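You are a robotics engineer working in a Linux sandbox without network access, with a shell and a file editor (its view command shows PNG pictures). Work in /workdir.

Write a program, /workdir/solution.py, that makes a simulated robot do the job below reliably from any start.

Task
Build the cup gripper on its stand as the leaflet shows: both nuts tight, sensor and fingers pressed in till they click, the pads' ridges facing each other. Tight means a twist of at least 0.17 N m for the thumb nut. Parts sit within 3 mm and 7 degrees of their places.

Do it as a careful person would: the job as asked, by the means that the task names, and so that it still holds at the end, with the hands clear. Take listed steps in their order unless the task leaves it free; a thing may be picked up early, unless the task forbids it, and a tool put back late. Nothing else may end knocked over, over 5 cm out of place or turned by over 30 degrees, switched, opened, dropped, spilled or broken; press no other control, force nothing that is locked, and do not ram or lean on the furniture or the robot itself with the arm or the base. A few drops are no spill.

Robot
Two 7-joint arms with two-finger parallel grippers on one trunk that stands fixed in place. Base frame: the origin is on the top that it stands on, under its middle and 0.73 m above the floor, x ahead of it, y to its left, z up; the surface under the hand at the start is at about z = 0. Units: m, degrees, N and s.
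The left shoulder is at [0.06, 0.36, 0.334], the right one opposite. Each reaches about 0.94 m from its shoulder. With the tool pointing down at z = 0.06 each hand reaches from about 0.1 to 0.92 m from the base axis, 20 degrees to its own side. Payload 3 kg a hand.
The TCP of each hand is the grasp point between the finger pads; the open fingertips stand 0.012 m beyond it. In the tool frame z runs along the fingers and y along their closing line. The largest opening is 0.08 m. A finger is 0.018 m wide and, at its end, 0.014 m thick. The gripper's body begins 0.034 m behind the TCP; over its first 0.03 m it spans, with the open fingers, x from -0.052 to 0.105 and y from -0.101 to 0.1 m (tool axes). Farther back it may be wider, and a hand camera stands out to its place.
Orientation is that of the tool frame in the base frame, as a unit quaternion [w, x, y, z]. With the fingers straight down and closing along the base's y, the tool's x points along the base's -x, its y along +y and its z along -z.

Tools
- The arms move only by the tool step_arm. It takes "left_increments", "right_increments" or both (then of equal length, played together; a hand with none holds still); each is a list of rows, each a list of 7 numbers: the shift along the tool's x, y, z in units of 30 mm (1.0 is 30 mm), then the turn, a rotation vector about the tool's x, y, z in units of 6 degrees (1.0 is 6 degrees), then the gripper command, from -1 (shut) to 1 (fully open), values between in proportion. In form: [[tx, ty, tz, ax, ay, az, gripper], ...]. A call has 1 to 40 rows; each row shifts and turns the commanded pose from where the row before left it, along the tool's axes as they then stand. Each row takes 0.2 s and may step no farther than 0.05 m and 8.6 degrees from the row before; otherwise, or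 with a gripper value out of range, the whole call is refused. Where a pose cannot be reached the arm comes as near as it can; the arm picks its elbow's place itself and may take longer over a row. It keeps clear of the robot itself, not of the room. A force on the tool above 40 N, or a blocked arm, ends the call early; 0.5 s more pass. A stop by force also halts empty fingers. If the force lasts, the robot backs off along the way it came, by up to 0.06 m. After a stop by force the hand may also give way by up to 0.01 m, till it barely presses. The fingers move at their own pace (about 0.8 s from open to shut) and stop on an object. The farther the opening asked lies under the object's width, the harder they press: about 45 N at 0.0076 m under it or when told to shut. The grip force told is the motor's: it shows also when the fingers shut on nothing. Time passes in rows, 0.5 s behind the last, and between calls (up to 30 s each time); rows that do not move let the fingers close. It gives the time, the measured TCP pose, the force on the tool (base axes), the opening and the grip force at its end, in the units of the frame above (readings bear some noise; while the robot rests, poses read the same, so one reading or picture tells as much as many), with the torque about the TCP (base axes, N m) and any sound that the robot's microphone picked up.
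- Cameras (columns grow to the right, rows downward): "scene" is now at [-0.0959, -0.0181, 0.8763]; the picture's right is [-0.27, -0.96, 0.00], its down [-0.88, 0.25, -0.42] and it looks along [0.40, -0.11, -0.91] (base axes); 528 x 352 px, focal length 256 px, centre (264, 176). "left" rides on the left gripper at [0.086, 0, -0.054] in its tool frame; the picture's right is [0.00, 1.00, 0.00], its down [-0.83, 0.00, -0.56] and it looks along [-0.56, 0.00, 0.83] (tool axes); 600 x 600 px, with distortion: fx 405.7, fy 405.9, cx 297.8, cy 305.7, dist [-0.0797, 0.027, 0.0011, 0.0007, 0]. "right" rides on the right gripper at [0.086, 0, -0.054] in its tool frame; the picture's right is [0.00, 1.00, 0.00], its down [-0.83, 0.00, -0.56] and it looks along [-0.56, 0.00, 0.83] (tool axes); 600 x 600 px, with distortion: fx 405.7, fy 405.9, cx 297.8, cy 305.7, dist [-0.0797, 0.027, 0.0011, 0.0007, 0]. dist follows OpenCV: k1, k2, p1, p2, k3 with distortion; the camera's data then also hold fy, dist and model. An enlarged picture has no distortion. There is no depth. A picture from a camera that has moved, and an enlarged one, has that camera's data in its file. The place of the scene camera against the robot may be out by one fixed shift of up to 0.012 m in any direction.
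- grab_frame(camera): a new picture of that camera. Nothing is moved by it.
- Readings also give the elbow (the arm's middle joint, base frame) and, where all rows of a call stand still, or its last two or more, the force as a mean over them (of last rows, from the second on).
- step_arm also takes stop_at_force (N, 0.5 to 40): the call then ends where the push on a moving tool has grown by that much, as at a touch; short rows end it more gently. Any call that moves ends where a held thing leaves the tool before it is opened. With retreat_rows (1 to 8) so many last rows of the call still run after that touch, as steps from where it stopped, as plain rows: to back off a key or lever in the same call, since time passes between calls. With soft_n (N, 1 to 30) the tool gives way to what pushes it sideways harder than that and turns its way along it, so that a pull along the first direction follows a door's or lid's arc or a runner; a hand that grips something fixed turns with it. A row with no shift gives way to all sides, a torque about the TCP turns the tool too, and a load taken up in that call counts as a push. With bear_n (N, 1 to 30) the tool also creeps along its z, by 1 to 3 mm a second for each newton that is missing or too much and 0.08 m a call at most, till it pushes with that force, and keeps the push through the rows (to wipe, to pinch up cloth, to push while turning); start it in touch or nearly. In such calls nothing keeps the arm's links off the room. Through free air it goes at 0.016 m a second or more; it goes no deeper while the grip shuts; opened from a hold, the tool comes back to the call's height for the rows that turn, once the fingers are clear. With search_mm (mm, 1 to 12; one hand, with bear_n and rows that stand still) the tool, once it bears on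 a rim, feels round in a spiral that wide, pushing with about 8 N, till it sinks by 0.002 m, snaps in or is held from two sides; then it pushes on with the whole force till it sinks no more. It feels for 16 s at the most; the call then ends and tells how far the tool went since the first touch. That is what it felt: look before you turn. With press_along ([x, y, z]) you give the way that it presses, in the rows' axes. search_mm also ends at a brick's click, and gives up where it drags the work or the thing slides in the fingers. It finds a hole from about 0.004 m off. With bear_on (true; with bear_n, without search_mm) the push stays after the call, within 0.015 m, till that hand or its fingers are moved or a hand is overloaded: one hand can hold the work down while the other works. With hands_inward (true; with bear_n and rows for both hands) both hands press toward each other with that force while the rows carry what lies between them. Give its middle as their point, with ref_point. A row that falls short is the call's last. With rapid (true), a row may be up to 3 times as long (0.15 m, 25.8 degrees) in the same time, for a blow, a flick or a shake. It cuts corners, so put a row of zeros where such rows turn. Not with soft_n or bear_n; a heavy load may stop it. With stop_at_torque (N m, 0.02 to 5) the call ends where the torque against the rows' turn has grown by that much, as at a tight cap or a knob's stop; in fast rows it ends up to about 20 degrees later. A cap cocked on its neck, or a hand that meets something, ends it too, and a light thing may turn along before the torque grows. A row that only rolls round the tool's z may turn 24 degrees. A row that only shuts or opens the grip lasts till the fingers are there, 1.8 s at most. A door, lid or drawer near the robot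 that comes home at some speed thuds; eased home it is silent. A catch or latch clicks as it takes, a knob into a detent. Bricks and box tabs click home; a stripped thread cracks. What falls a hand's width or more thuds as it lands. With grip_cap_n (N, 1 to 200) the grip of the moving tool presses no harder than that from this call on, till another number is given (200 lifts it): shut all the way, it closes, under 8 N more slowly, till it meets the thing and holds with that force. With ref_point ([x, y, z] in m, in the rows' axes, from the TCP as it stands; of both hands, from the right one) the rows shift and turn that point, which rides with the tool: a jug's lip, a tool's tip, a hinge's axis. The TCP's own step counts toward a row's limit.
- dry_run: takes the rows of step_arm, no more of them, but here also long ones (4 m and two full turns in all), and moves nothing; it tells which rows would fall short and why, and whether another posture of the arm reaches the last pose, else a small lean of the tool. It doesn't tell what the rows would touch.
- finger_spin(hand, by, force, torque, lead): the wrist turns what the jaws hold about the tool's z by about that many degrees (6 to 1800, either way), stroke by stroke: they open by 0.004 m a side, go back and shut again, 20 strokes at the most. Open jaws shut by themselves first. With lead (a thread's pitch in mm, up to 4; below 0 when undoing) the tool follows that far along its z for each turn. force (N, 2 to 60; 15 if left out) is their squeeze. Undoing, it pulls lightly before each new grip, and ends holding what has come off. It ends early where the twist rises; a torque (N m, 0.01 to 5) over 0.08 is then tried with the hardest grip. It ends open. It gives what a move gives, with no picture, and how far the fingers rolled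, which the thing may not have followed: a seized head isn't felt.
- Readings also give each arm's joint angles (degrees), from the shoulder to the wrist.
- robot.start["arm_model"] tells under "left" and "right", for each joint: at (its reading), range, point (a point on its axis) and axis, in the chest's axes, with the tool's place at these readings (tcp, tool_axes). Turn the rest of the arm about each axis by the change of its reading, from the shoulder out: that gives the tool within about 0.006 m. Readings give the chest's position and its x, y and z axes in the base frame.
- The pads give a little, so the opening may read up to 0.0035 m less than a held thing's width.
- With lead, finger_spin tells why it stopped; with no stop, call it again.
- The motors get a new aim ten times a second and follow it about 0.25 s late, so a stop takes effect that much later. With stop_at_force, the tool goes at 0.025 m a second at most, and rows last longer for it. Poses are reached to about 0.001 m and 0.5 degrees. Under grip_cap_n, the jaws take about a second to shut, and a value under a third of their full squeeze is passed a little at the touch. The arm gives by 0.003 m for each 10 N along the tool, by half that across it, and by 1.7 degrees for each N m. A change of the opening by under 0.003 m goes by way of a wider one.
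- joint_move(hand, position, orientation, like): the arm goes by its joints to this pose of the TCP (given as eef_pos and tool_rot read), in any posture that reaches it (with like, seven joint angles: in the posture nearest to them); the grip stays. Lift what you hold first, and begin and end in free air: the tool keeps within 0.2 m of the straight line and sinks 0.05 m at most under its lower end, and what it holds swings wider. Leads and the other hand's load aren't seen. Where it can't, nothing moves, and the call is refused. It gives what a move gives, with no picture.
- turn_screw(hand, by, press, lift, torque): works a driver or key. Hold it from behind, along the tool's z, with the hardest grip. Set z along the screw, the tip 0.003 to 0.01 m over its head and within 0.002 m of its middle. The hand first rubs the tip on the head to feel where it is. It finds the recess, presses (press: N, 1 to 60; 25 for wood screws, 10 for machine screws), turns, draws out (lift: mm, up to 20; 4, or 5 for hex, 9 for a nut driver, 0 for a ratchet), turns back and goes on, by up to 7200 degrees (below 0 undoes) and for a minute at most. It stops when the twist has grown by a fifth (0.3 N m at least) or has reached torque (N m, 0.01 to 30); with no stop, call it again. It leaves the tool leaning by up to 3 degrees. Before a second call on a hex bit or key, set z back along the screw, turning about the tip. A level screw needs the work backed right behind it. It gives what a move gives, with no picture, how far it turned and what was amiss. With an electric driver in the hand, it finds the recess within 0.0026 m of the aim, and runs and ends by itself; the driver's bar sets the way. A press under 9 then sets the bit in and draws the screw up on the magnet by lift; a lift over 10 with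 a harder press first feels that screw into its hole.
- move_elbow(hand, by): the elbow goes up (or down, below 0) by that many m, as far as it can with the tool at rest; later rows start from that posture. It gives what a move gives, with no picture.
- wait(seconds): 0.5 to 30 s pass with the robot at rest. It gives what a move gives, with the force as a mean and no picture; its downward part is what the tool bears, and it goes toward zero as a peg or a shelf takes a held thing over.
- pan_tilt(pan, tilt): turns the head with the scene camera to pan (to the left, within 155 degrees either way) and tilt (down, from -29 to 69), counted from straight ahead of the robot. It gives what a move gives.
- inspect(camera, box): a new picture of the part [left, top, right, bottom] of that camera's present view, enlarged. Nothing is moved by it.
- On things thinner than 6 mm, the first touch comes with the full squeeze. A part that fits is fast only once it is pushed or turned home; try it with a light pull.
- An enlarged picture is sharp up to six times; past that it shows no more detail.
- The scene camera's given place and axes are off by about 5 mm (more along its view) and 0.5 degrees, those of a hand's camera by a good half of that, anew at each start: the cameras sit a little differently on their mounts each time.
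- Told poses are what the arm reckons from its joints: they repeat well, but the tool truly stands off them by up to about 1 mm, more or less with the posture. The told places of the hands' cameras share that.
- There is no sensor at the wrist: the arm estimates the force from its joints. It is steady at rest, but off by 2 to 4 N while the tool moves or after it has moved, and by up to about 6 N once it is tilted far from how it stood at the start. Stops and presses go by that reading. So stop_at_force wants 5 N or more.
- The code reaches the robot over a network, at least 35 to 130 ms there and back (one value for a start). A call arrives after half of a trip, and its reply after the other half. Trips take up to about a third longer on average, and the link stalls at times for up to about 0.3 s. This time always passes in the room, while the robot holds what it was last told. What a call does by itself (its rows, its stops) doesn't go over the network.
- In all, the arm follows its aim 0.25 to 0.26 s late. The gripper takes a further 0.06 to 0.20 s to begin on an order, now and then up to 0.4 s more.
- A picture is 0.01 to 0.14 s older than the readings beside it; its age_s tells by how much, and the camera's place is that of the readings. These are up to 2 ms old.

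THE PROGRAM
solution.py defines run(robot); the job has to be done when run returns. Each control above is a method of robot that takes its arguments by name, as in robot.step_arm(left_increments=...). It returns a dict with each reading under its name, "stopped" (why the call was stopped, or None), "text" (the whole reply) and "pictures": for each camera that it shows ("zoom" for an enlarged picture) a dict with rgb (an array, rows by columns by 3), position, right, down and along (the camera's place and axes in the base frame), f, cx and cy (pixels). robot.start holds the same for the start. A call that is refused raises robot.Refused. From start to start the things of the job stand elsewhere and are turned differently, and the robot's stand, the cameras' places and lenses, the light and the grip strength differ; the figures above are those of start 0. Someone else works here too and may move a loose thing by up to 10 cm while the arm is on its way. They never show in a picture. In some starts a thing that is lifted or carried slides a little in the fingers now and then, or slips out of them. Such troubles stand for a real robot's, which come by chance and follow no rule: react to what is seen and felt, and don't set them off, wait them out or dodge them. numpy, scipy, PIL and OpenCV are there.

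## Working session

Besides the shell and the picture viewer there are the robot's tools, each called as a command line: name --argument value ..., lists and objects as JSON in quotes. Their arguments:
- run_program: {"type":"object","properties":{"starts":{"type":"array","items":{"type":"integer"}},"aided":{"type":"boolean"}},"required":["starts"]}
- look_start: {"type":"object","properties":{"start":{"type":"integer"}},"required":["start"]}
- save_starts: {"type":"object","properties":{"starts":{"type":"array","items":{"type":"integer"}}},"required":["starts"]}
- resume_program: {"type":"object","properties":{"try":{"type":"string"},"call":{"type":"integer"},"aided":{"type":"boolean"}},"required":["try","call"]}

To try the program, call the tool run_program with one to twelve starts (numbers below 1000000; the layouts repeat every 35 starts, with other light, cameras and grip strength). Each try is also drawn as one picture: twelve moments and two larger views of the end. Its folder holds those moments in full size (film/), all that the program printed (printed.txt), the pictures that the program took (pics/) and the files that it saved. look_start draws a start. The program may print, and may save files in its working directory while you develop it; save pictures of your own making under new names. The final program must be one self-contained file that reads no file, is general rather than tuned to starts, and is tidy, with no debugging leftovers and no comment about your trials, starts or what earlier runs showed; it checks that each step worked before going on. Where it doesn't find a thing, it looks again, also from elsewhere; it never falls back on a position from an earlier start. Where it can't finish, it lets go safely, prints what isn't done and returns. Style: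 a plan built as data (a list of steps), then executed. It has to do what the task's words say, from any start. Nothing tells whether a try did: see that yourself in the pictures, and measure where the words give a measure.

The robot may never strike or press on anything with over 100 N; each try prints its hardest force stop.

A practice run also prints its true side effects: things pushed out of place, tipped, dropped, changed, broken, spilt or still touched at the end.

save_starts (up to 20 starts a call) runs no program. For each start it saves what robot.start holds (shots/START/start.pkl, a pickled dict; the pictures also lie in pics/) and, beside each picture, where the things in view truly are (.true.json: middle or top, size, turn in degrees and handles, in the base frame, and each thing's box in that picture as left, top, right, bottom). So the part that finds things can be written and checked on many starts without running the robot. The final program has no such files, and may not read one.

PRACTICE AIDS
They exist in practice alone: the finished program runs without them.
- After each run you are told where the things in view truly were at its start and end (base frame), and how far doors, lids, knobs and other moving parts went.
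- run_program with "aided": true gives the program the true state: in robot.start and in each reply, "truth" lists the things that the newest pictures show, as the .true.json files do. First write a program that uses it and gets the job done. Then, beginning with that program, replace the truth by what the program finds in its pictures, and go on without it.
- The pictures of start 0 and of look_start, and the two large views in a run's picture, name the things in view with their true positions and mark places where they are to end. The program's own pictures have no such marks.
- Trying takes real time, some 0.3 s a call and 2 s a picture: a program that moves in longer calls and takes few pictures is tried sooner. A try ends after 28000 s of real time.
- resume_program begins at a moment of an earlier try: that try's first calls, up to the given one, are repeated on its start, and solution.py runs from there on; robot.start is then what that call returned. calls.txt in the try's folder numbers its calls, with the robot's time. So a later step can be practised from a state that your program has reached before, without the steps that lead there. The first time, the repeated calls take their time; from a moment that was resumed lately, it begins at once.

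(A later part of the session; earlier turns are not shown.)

```bash
cd /workdir && for r in 029_start55 029_start52; do echo == $r; grep -v '  #' runs/$r/log.txt | cut -c1-230 | grep -v 'checkpoint\|  load\| miss\|entered\|aim stand\|fitting\|  close\|took\|lowered\| seat \|EXTRA finger\|EXTRA step_arm {.the.*went' | head -85; done
```

```text
== 029_start55
  10    EXTRA grab_frame {'taken': ''}
  47 cal left 5 [-1.83  0.86  5.56 -0.11 -0.04 -0.02  0.75 -4.71 -0.05 -0.03 -0.04  0.02] 44.9
 121 cal right 5 [ 1.98 -1.97  4.03 -0.25 -0.09  0.04  0.33  2.53 -0.42 -0.07  0.   -0.16] 20.5
 148 leaflet [682.69  38.65] [ 0.63 -0.03 -0.36 -0.   -0.14  0.  ]
 148 found holder(493,-373,72|0.51) pad(255,-297,-7|0.63) notebook(655,419,102|0.46) sensor(520,-414,-12|0.63) disc(392,-179,112|0.57) pad(221,-444,43|0.55) slide(485,-51,123|0.64) motor(359,52,31|0.69) cover(363,149,12|0.67) fing
 148 grasp right disc(392,-179,112|0.57) [392 -179 14 yaw 37 tilt 0] 0 72.0 61
 173    stop right stopped in row 4 (right hand): the held thing left the tool; the commanded pose is now the measured one [-0.26  0.08  0.06 -0.14  0.07  0.4 ]
 173 SETBACK the disc did not come up
 189   located disc(408,-195,115|0.81) [-0.   0.   1.  -0.3] 3 [ 394.36 -177.73    0.    394.36 -177.73  135.  ] 3
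 189 grasp right disc(408,-195,115|2.00) [408 -195 14 yaw 55 tilt 0] 0 72.0 58
 203 SETBACK the disc is not between the fingers
 219   located disc(324,-225,125|0.33) [-0.   0.   1.  -0.3] 3 [ 408.22 -194.88    0.    408.22 -194.88  135.  ] 3
 257   located disc(323,-225,125|0.78) [ 0.  -0.   1.  -0.3] 3 [ 325.45 -226.9     0.    284.93 -203.44  135.  ] 3
 257 grasp left disc(323,-225,125|2.00) [323 -225 14 yaw -99 tilt 0] 0 72.0 53
 296 grasp left ring(251,-4,120|0.50) [251 -4 14 yaw -134 tilt 0] 0 72.0 54
 343 grasp left motor(359,52,31|0.69) [359 52 32 yaw -148 tilt 0] 0 72.0 54
 378 grasp right rail(168,199,23|0.43) [214 219 17 yaw 23 tilt 12] 0 66.0 111
 411   put rail(200,120,23|0.60) [ 0. -0.  1.  0.] [246 139 17 yaw 23 tilt 11]
 423 grasp right rail(200,120,23|0.60) [200 120 16 yaw 23 tilt 0] 0 66.0 53
 455 grasp right pinion(480,304,12|0.62) [480 304 17 yaw 87 tilt 0] 0 30.0 55
 487 grasp right slide(485,-51,123|0.64) [485 -52 26 yaw -56 tilt 12] 0 52.0 75
 526 grasp left slide(98,-206,38|0.59) [99 -206 27 yaw -141 tilt -21] 0 52.0 111
 575 grasp left stop(503,167,-1|0.58) [500 167 24 yaw -1 tilt 0] 0 34.0 57
 611 grasp left stop(364,243,0|0.52) [367 243 24 yaw -179 tilt 0] 0 34.0 72
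 644 grasp left cover(364,151,12|0.87) [364 151 14 yaw -167 tilt 0] 0 66.0 63
 679 grasp left nut(255,-79,0|0.60) [255 -79 16 yaw -14 tilt 0] 0 36.0 57
 821   spin the twist at the wrist rose to the torque asked for 2.0
 833 grasp left nut(542,-27,0|0.58) [542 -27 17 yaw 0 tilt 0] 0 36.0 62
 861    stop left stopped in row 5 (left hand): the force on the tool changed by as much as was asked; the commanded pose now li [-0.44 -0.36 -4.23 -0.3  -0.13  0.07]
 980   spin the twist at the wrist rose to the torque asked for 1.0
1017   spin the twist at the wrist rose to the torque asked for 2.0
1027 grasp right sensor(520,-414,-12|0.63) [549 -421 16 yaw -15 tilt 45] 0 28.0 120
1070 grasp right sensor(360,-29,120|2.00) [360 -29 150 yaw 120 tilt 0] 0 28.0 55
1095    EXTRA step_arm {'heard': 'snap'}
1101 grasp right finger(476,-432,73|0.47) [476 -432 59 yaw 73 tilt 0] 0 36.0 54
1106 SETBACK the finger is not as it seemed
1125   located finger(475,-433,72|0.64) [-0.    0.    1.   10.69] 3 [ 476.28 -432.92    0.    476.28 -432.92  135.  ] 5
1125 grasp right finger(512,-316,73|0.30) [512 -316 59 yaw -16 tilt 0] 0 22.0 54
1160    EXTRA step_arm {'heard': 'snap'}
1166 grasp right finger(475,-433,72|2.00) [475 -433 58 yaw 162 tilt 0] 0 22.0 54
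1195    EXTRA step_arm {'heard': 'snap'}
1200 grasp left pad(255,-297,-7|0.63) [255 -297 23 yaw 172 tilt 0] 0 45.0 101
1254    bore 8 [ 0.18 -0.79  0.15] [-1.7 -0.4  9.1] 
1260 grasp left pad(224,-445,-135|0.58) [224 -444 26 yaw 44 tilt 24] 0 45.0 135
1260    dry left hand would fall short: row 40 (row 40: the arm would meet the robot's body; short by 0.01 m and 0.0 degrees; no clear posture reaches the last pose from here)
1260    dry left hand would fall short: row 40 (row 40: the arm would meet the robot's body; short by 0.01 m and 0.0 degrees; no clear posture reaches the last pose from here)
1260    dry left hand would fall short: row 40 (row 40: the arm would meet the robot's body; short by 0.01 m and 0.0 degrees; no clear posture reaches the last pose from here)
1260    dry left hand would fall short: row 40 (row 40: the arm would meet the robot's body; short by 0.01 m and 0.0 degrees; no clear posture reaches the last pose from here)
1260 grasp right pad(224,-445,-135|0.58) [223 -449 26 yaw -45 tilt 36] 0 38.0 125
1286   put pad(287,-242,45|0.60) [0. 0. 1. 0.] [291 -242 27 yaw -44 tilt 35]
1299 grasp left pad(287,-242,45|0.60) [287 -242 24 yaw 45 tilt 0] 0 45.0 89
1344    bore 8 [ 0.73 -0.43  0.21] [-0.8  0.2  8.3] 
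1357 end 1060
== 029_start52
   9    EXTRA grab_frame {'taken': ''}
  46 cal left 5 [ 0.01 -0.01 -0.11 -0.07 -0.07 -0.25 -0.19 -0.27  0.21  0.01 -0.02  0.14] 44.9
 121 cal right 5 [-2.86 -0.75  1.65 -0.07  0.1  -0.54  2.23 -2.33  0.49  0.01 -0.    0.47] 17.9
 148 leaflet [677.37 -96.95] [ 1.33  0.45  1.29 -0.   -0.46 -0.  ]
 148 found holder(453,-374,61|0.51) rail(389,326,33|0.71) notebook(657,318,102|0.56) pad(251,-312,-20|0.64) motor(303,16,140|0.77) finger(482,-319,63|0.54) stop(422,-108,-4|0.64) slide(141,-222,110|0.69) disc(236,307,16|0.67) fing
 148 grasp right stop(422,-108,-4|0.64) [424 -108 24 yaw 175 tilt 0] 0 34.0 64
 194   put stop(440,60,175|0.60) [-0. -0.  1.  0.] [444 59 29 yaw 175 tilt 1]
 208 grasp left nut(329,-243,0|0.70) [329 -243 17 yaw 105 tilt 0] 0 36.0 80
 270   put nut(410,150,-29|0.60) [-0.  0.  1.  0.] [409 150 15 yaw 75 tilt 0]
 291    stop left stopped in row 7 (left hand): the force on the tool changed by as much as was asked; the commanded pose now li [ 1.25  0.69 -2.2  -0.21 -0.04 -0.3 ]
 295 grasp right disc(235,307,15|0.48) [235 306 16 yaw 120 tilt -12] 0 72.0 110
 349 grasp right ring(264,198,82|0.63) [264 198 14 yaw -157 tilt 0] 0 72.0 54
 390 grasp right motor(301,16,141|0.67) [301 16 31 yaw 36 tilt 0] 0 72.0 53
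 425 grasp right rail(389,326,33|0.71) [389 326 15 yaw 33 tilt 0] 0 66.0 55
 464 grasp right pinion(150,151,5|0.42) [150 151 17 yaw 95 tilt 0] 0 30.0 53
 496 grasp right slide(126,-17,84|0.56) [122 -16 18 yaw 174 tilt -11] 0 38.0 79
 514   put slide(196,-33,84|0.60) [-0.  0.  1.  0.] [192 -32 20 yaw 173 tilt -11]
 526 grasp right slide(196,-33,84|0.60) [196 -33 24 yaw -95 tilt 0] 0 52.0 75
 564 grasp left slide(141,-222,110|0.69) [138 -224 19 yaw -159 tilt -21] 0 38.0 115
 582    stop left time: 582.9
left_eef_pos: [0.3235, -0.143, 0.179]
left_tool_rot: [0.036, 0.916, 0.374, -0.139]
left_contact_fo [ 127.65   -9.47 -153.6    -5.57    5.11  -22.56]
 582 SETBACK the left hand was stopped on its way
 586 grasp left slide(141,-222,110|0.69) [138 -224 19 yaw -159 tilt -21] 0 38.0 92
 586    dry left hand would fall short: row 21, 22, 23, 24, 25, 26, 27, 28, 29, 30, 31, 32, 33, 34, 35, 36, 37, 38, 39, 40 (row 21: joint 1 at its end (1 is at the shoulder); short by 0.008 m and 1.0 degrees; another posture of th
 586    dry left hand would fall short: row 18, 19, 20, 21, 22, 23, 24, 25, 26, 27, 28, 29, 30, 31, 32, 33, 34, 35, 36, 37, 38, 39, 40 (row 18: joint 1 at its end (1 is at the shoulder); short by 0.012 m and 2.0 degrees; another p
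 586    dry left hand would fall short: row 17, 18, 19, 20, 21, 22, 23, 24, 25, 26, 27, 28, 29, 30, 31, 32, 33, 34, 35, 36, 37, 38, 39, 40 (row 17: joint 1 at its end (1 is at the shoulder); short by 0.008 m and 1.0 degrees; anoth
 586    dry left hand would fall short: row 36, 37, 38, 39, 40 (row 36: joint 1 at its end (1 is at the shoulder); short by 0.027 m and 0.0 degrees; another posture of the arm reaches the last pose)
 586 grasp left slide(141,-222,110|0.69) [138 -223 19 yaw 20 tilt 36] 0 38.0 110
 586    dry left hand would fall short: row 23, 24, 25, 26, 27, 28, 29, 30, 31, 32, 33, 34, 35, 36, 37, 38, 39, 40 (row 23: joint 1 at its end (1 is at the shoulder); short by 0.01 m and 5.0 degrees; another posture of the arm rea
 586    dry left hand would fall short: row 11, 12, 13, 14, 15, 16, 17, 18, 19, 20, 21, 22, 23, 24, 25, 26, 27, 28, 29, 30, 31, 32, 33, 34, 35, 36, 37, 38, 39, 40 (row 11: joint 1 at its end (1 is at the shoulder); short by 0.006 
 586    dry left hand would fall short: row 11, 12, 13, 14, 15, 16, 17, 18, 19, 20, 21, 22, 23, 24, 25, 26, 27, 28, 29, 30, 31, 32, 33, 34, 35, 36, 37, 38, 39, 40 (row 11: joint 1 at its end (1 is at the shoulder); short by 0.014 
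 598    stop left time: 598.4
left_eef_pos: [0.2405, -0.1505, 0.141]
left_tool_rot: [-0.305, -0.165, 0.936, -0.062]
left_contact [-27.01  32.18 -99.19   0.31   0.26   1.08]
 598 SETBACK the left hand was stopped on its way
 601 grasp left slide(141,-222,110|0.69) [138 -223 19 yaw 20 tilt 36] 0 38.0 105
 601    dry left hand would fall short: row 25, 26, 27, 28, 29, 30, 31, 32, 33, 34, 35, 36, 37, 38, 39, 40 (row 25: joint 1, 7 at its end (1 is at the shoulder); short by 0.004 m and 0.0 degrees; another posture of the arm reaches
 601    dry left hand would fall short: row 23, 24, 25, 26, 27, 28, 29, 30, 31, 32, 33, 34, 35, 36, 37, 38, 39, 40 (row 23: joint 1 at its end (1 is at the shoulder); short by 0.01 m and 2.0 degrees; another posture of the arm rea
 601    dry left hand would fall short: row 36, 37, 38, 39, 40 (row 36: joint 1, 7 at its end (1 is at the shoulder); short by 0.007 m and 0.0 degrees; another posture of the arm reaches the last pose)
 601    dry left hand would fall short: row 21, 22, 23, 24, 25, 26, 27, 28, 29, 30, 31, 32, 33, 34, 35, 36, 37, 38, 39, 40 (row 21: joint 1 at its end (1 is at the shoulder); short by 0.009 m and 1.0 degrees; another posture of th
 601 grasp right slide(141,-222,110|0.69) [139 -223 19 yaw 20 tilt 45] 0 38.0 136
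 630   put slide(226,-21,140|0.60) [-0. -0.  1.  0.] [224 -23 20 yaw 50 tilt 45]
 644 grasp left slide(226,-21,140|0.60) [226 -21 24 yaw -39 tilt 0] 0 52.0 76
 673    dry left hand would fall short: row 25, 26, 27, 28, 29, 30, 31, 32, 33, 34, 35, 36, 37, 38, 39, 40 (row 25: joint 1 at its end (1 is at the shoulder); short by 0.007 m and 2.0 degrees; another posture of the arm reaches th
 673    dry left hand would fall short: row 16, 17, 18, 19, 20, 21, 22, 23, 24, 25, 26, 27, 28, 29, 30, 31, 32, 33, 34, 35, 36, 37, 38, 39, 40 (row 16: joint 1 at its end (1 is at the shoulder); short by 0.012 m and 1.0 degrees; a
 673    dry left hand would fall short: row 36, 37, 38, 39, 40 (row 36: joint 1 at its end (1 is at the shoulder); short by 0.019 m and 0.0 degrees; another posture of the arm reaches the last pose)
 673    dry left hand would fall short: row 15, 16, 17, 18, 19, 20, 21, 22, 23, 24, 25, 26, 27, 28, 29, 30, 31, 32, 33, 34, 35, 36, 37, 38, 39, 40 (row 15: joint 1 at its end (1 is at the shoulder); short by 0.006 m and 1.0 degree
 673    dry left hand would fall short: row 25, 26, 27, 28, 29, 30, 31, 32, 33, 34, 35, 36, 37, 38, 39, 40 (row 25: joint 1 at its end (1 is at the shoulder); short by 0.006 m and 2.0 degrees; another posture of the arm reaches th
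 673    dry left hand would fall short: row 16, 17, 18, 19, 20, 21, 22, 23, 24, 25, 26, 27, 28, 29, 30, 31, 32, 33, 34, 35, 36, 37, 38, 39, 40 (row 16: joint 1 at its end (1 is at the shoulder); short by 0.012 m and 1.0 degrees; a
 673    dry left hand would fall short: row 16, 17, 18, 19, 20, 21, 22, 23, 24, 25, 26, 27, 28, 29, 30, 31, 32, 33, 34, 35, 36, 37, 38, 39, 40 (row 16: joint 1 at its end (1 is at the shoulder); short by 0.016 m and 2.0 degrees; a
 673    dry left hand would fall short: row 36, 37, 38, 39, 40 (row 36: joint 1 at its end (1 is at the shoulder); short by 0.026 m and 0.0 degrees; another posture of the arm reaches the last pose)
 673    dry left hand would fall short: row 26, 27, 28, 29, 30, 31, 32, 33, 34, 35, 36 (row 26: joint 1 at its end (1 is at the shoulder); short by 0.01 m and 3.0 degrees; another posture of the arm reaches the last pose)
 673    dry left hand would fall short: row 17, 18, 19, 20, 21, 22, 23 (row 17: joint 1 at its end (1 is at the shoulder); short by 0.021 m and 2.0 degrees; another posture of the arm reaches the last pose)
 673    dry left hand would fall short: row 36, 37, 38, 39, 40 (row 36: joint 1 at its end (1 is at the shoulder); short by 0.011 m and 0.0 degrees; another posture of the arm reaches the last pose)
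 673    dry left hand would fall short: row 16, 17, 18, 19, 20, 21, 22, 23, 24, 25, 26, 27, 28, 29, 30, 31, 32, 33, 34, 35, 36, 37, 38, 39, 40 (row 16: joint 1 at its end (1 is at the shoulder); short by 0.016 m and 2.0 degrees; a
 675   put slide(226,-21,140|0.60) [-0. -0.  1.  0.] [226 -21 24 yaw -39 tilt 0]
 688 grasp left slide(226,-21,140|0.60) [226 -22 26 yaw -39 tilt 12] 0 52.0 66
 702    dry left hand would fall short: row 25, 26, 27, 28, 29, 30, 31, 32, 33, 34, 35, 36, 37, 38, 39, 40 (row 25: joint 1 at its end (1 is at the shoulder); short by 0.021 m and 4.0 degrees; another posture of the arm reaches th
 702    dry left hand would fall short: row 17, 18, 19, 20, 21, 22, 23, 24, 25, 26, 27, 28, 29, 30, 31, 32, 33, 34, 35, 36, 37, 38, 39, 40 (row 17: joint 1 at its end (1 is at the shoulder); short by 0.007 m and 1.0 degrees; anoth
 702    dry left hand would fall short: row 35, 36, 37, 38, 39, 40 (row 35: joint 1 at its end (1 is at the shoulder); short by 0.035 m and 0.0 degrees; another posture of the arm reaches the last pose)
 702    dry left hand would fall short: row 17, 18, 19, 20, 21, 22, 23, 24, 25, 26, 27, 28, 29, 30, 31, 32, 33, 34, 35, 36, 37, 38, 39, 40 (row 17: joint 1 at its end (1 is at the shoulder); short by 0.024 m and 3.0 degrees; anoth
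 702    dry left hand would fall short: row 24, 25, 26, 27, 28, 29, 30, 31, 32, 33, 34, 35, 36, 37, 38, 39, 40 (row 24: joint 1 at its end (1 is at the shoulder); short by 0.01 m and 2.0 degrees; another posture of the arm reaches
 702    dry left hand would fall short: row 17, 18, 19, 20, 21, 22, 23, 24, 25, 26, 27, 28, 29, 30, 31, 32, 33, 34, 35, 36, 37, 38, 39, 40 (row 17: joint 1 at its end (1 is at the shoulder); short by 0.007 m and 1.0 degrees; anoth
 702    dry left hand would fall short: row 18, 19, 20, 21, 22, 23, 24, 25, 26, 27, 28, 29, 30, 31, 32, 33, 34, 35, 36, 37, 38, 39, 40 (row 18: joint 1 at its end (1 is at the shoulder); short by 0.024 m and 3.0 degrees; another p
 702    dry left hand would fall short: row 33, 34, 35, 36, 37, 38, 39, 40 (row 33: joint 1 at its end (1 is at the shoulder); short by 0.005 m and 0.0 degrees; another posture of the arm reaches the last pose)
 702    dry left hand would fall short: row 25, 26, 27, 28, 29, 30, 31, 32, 33, 34, 37 (row 25: joint 1 at its end (1 is at the shoulder); short by 0.003 m and 1.0 degrees; another posture of the arm reaches the last pose)
 702    dry left hand would fall short: row 18, 19, 20, 21, 22, 23, 24, 25, 26, 27, 28, 29, 30, 31, 32, 33, 34, 35, 36, 37, 38, 39, 40 (row 18: joint 1 at its end (1 is at the shoulder); short by 0.02 m and 2.0 degrees; another po
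 702    dry left hand would fall short: row 35, 36, 37, 38, 39, 40 (row 35: joint 1 at its end (1 is at the shoulder); short by 0.031 m and 0.0 degrees; another posture of the arm reaches the last pose)
 702    dry left hand would fall short: row 17, 18, 19, 20, 21, 22, 23, 24, 25, 26, 27, 28, 29, 30, 31, 32, 33, 34, 35, 36, 37, 38, 39, 40 (row 17: joint 1 at its end (1 is at the shoulder); short by 0.011 m and 1.0 degrees; anoth
 705   put slide(226,-21,140|0.60) [-0.  0.  1.  0.] [227 -22 25 yaw -39 tilt 12]
 714    stop left stopped in row 7 (left hand): the force on the tool changed by as much as was asked; the commanded pose now li [ 0.24 -0.18 -2.15 -0.23  0.17  0.1 ]
 717 grasp left slide(226,-21,140|0.60) [226 -21 24 yaw 140 tilt 0] 0 52.0 62
 737    dry left hand would fall short: row 25, 26, 27, 28, 29, 30, 31, 32, 33, 34, 35, 36, 37, 38, 39, 40 (row 25: joint 1 at its end (1 is at the shoulder); short by 0.003 m and 1.0 degrees; another posture of the arm reaches th
 737    dry left hand would fall short: row 16, 17, 18, 19, 20, 21, 22, 23, 24, 25, 26, 27, 28, 29, 30, 31, 32, 33, 34, 35, 36, 37, 38, 39, 40 (row 16: joint 1 at its end (1 is at the shoulder); short by 0.004 m and 0.0 degrees; a
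 737    dry left hand would fall short: row 35, 36, 37, 38, 39, 40 (row 35: joint 1 at its end (1 is at the shoulder); short by 0.005 m and 0.0 degrees; another posture of the arm reaches the last pose)
 737    dry left hand would fall short: row 16, 17, 18, 19, 20, 21, 22, 23, 24, 25, 26, 27, 28, 29, 30, 31, 32, 33, 34, 35, 36, 37, 38, 39, 40 (row 16: joint 1 at its end (1 is at the shoulder); short by 0.02 m and 3.0 degrees; an
 737    dry left hand would fall short: row 24, 25, 26, 27, 28, 29, 30, 31, 32, 33, 34, 35, 36, 37, 38, 39, 40 (row 24: joint 1 at its end (1 is at the shoulder); short by 0.009 m and 2.0 degrees; another posture of the arm reache
 737    dry left hand would fall short: row 15, 16, 17, 18, 19, 20, 21, 22, 23, 24, 25, 26, 27, 28, 29, 30, 31, 32, 33, 34, 35, 36, 37, 38, 39, 40 (row 15: joint 1 at its end (1 is at the shoulder); short by 0.005 m and 1.0 degree
 737    dry left hand would fall short: row 17, 18, 19, 20, 21, 22, 23, 24, 25, 26, 27, 28, 29, 30, 31, 32, 33, 34, 35, 36, 37, 38, 39, 40 (row 17: joint 1 at its end (1 is at the shoulder); short by 0.009 m and 1.0 degrees; anoth
 737    dry left hand would fall short: row 33, 34, 35, 36, 37, 38, 39, 40 (row 33: joint 1 at its end (1 is at the shoulder); short by 0.004 m and 0.0 degrees; another posture of the arm reaches the last pose)
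 737    dry left hand would fall short: row 25, 26, 27, 28, 29, 30, 31, 32, 33, 35 (row 25: joint 1 at its end (1 is at the shoulder); short by 0.003 m and 1.0 degrees; another posture of the arm reaches the last pose)
 737    dry left hand would fall short: row 16, 17, 18, 19, 20, 21, 22, 23 (row 16: joint 1 at its end (1 is at the shoulder); short by 0.004 m and 0.0 degrees; another posture of the arm reaches the last pose)
```

```bash
cd /workdir && awk '$1>=1431 && $1<=1475' runs/029_start57/log.txt | grep -v '# err' | cut -c1-200; grep finger runs/029_start57/truth.txt | awk '$1>1400 && $1<1500'; awk '$1>=1015 && $1<=1040' runs/029_start68/log.txt | grep -v '# err'| cut -c1-200;  grep sensor runs/029_start68/truth.txt | head -12; awk '$1>=510 && $1<=534' runs/029_start68/log.txt | grep -v '# err'| cut -c1-200
```

```text
1431   seat [ 0.12  0.1  -0.03 -0.02  0.    0.  ] 0.66 stand [-0.15  0.15  0.01  0.16  0.01  0.03]
1431    # o225_seat_sensor
1431 == checkpoint finger call 1009
1431 grasp right finger(353,-99,107|0.58) [353 -99 60 yaw 107 tilt 0] 0 36.0 59
1434    # o226_round_
1434    # o227_first_finger
1442    # o228_second_finger
1442   close 0.82 [ 0.08  0.06 -0.03  0.    0.   -0.25] 0.8
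1444    # o229_held_finger
1444   took shut [ 0.16 -0.01 -0.    0.    0.   -0.19] w 21.5 bias [-0.07  0.   -0.09 -0.    0.22 -0.02] 0.74
1448   fitting [50.  0. 95. -0.] 0.0 0
1452   load [ -8.47   0.01  -5.17   0.05 -27.8   -0.05] 0.61
1452    # o230_load_finger
1452   load [  4.35   0.01  -4.62   0.03 -11.95  -0.04] 0.65
1452    # o231_load_finger
1452   put finger(290,240,30|0.60) [ 0. -0.  1.  0.] [281 235 41 yaw 30 tilt 40]
1457    # o232_round_
1457   load [ 1.64 -0.01 -2.57  0.06  6.26 -0.  ] 0.74
1457    # o233_load_finger
1457   put finger(290,240,30|0.60) [ 0. -0.  1.  0.] [281 235 38 yaw 30 tilt 33]
1460    # o234_round_
1460   load [ 0.01 -0.02 -0.    0.04  0.07  0.01] 0.72
1460    # o235_load_finger
1469 == checkpoint finger call 1045
1469 grasp right finger(290,240,30|0.60) [290 240 47 yaw 30 tilt 0] 0 36.0 54
1472    # o236_round_
1472 SETBACK the finger is no longer where it was
1443 gripper finger [355. -99.  48.] -71.0 0
1447 gripper finger [355. -99.  55.] -71.0 1
1448 gripper finger [354. -99. 126.] -71.0 1
1450 gripper finger [415.  96. 151.] -89.0 5
1452 gripper finger [415.  95. 151.] -89.0 6
1456 gripper finger [297. 244.  75.] -149.0 45
1459 gripper finger [294. 242.  73.] -150.0 39
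1462 gripper finger [265. 225.  29.] -150.0 43
1463 gripper finger [255. 220.  24.] -150.0 55
1465 gripper finger [253. 219.  20.] -150.0 62
1466 gripper finger [256. 221.   7.] 30.0 94
1016    # o165_second_sensor
1016   close 0.84 [ 0.01 -0.04 -0.06  0.    0.    0.  ] 0.82
1018    # o166_held_sensor
1018   took shut [ 0.08  0.19  0.01  0.   -0.   -0.  ] w 13.0 bias [ 0.14  0.22  0.07  0.21 -0.17 -0.  ] 0.8
1021   fitting [  0.   0. 100. -60.] 0.0 9
1024   load [ 0.19  0.01 -0.04  0.01  0.5  -0.  ] 0.69
1024    # o167_load_sensor
1024    # o168_aside_
1028   load [-8.55 -0.08  6.81 -0.04  9.36  0.  ] 0.67
1028    # o169_load_sensor
1030   load [ 0.06 -0.03 -0.02 -0.02 -0.03  0.02] 0.77
1030    # o170_load_sensor
1030   put sensor(500,0,0|0.60) [ 0. -0.  1.  0.] [504 8 31 yaw -120 tilt -10]
1034    # o171_round_
1034   load [ 0.03 -0.05 -0.02  0.04 -0.17  0.02] 0.74
1034    # o172_load_sensor
  49 cup sensor [227.  91.  16.] -74.0 0
1020 cup sensor [227.  91.  22.] -74.0 0
1021 cup sensor [227.  91.  92.] -74.0 0
1023 cup sensor [415. 150. 154.] -44.0 0
1034 cup sensor [510.  17.  95.] -73.0 10
1036 cup sensor [505.   8.  39.] -73.0 10
1037 cup sensor [504.   6.  27.] -73.0 10
1039 cup sensor [504.   6.  20.] -73.0 10
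1040 cup sensor [502.   4.  16.] -75.0 0
1055 cup sensor [503.   4.  22.] -74.0 0
1056 cup sensor [502.   4.  92.] -75.0 0
1058 cup sensor [416. 149. 155.] -45.0 0
 511    # o104_second_slide
 511   close 0.72 [ 0.16 -0.04 -0.26  0.   -0.    0.02] 0.68
 513    # o105_held_slide
 513   took shut [-0.51 -0.04 -0.01  0.    0.   -0.22] w 38.1 bias [ 0.02  0.01 -0.09  0.03 -0.02 -0.02] 0.61
 516   fitting [ 50.   0.  88. 180.] 0.0 13
 520   load [ 0.03 -0.02  0.15 -0.01 -0.08 -0.05] 0.63
 520    # o106_load_slide
 520    # o107_aside_
 524   load [ 0.02  0.02 -0.02 -0.05 -0.27  0.01] 0.6
 524    # o108_load_slide
 524   aim stand [360.12 149.59  -0.05  89.77] base [ 0.1   0.03 -0.28]
 524    # o109_hover_rail
 525    miss [ 0.   -0.16  0.11]
 526   entered [-0.2  -0.06  6.11] [-1.5 -2.1 -1.3]
 528   lowered [ 0.2  -0.26  0.51] [-1.6  0.5 -0.9]
 529 == checkpoint lowered call 393
 533   seat [ 0.47 -0.03  1.34 -0.04  0.    0.03] 0.61 stand [ 0.09  0.25 -0.37  0.03  0.01  0.02]
 533    # o110_seat_slide
 533 == checkpoint stop call 398
 533 grasp left stop(459,438,130|0.80) [461 436 24 yaw -49 tilt 0] 0 34.0 63
```

```bash
cd /workdir && wc -l src/*
```

```text
    18 src/00_head.py
   284 src/10_geometry.py
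    62 src/20_parts.py
   143 src/30_vision.py
   252 src/35_detect.py
    96 src/37_locate.py
   296 src/40_arm.py
    45 src/50_room.py
    92 src/55_table.py
   231 src/60_planning.py
   196 src/70_survey.py
   241 src/72_handler.py
   281 src/75_builder.py
    82 src/80_plan.py
    44 src/kin0.py
  2363 total
```

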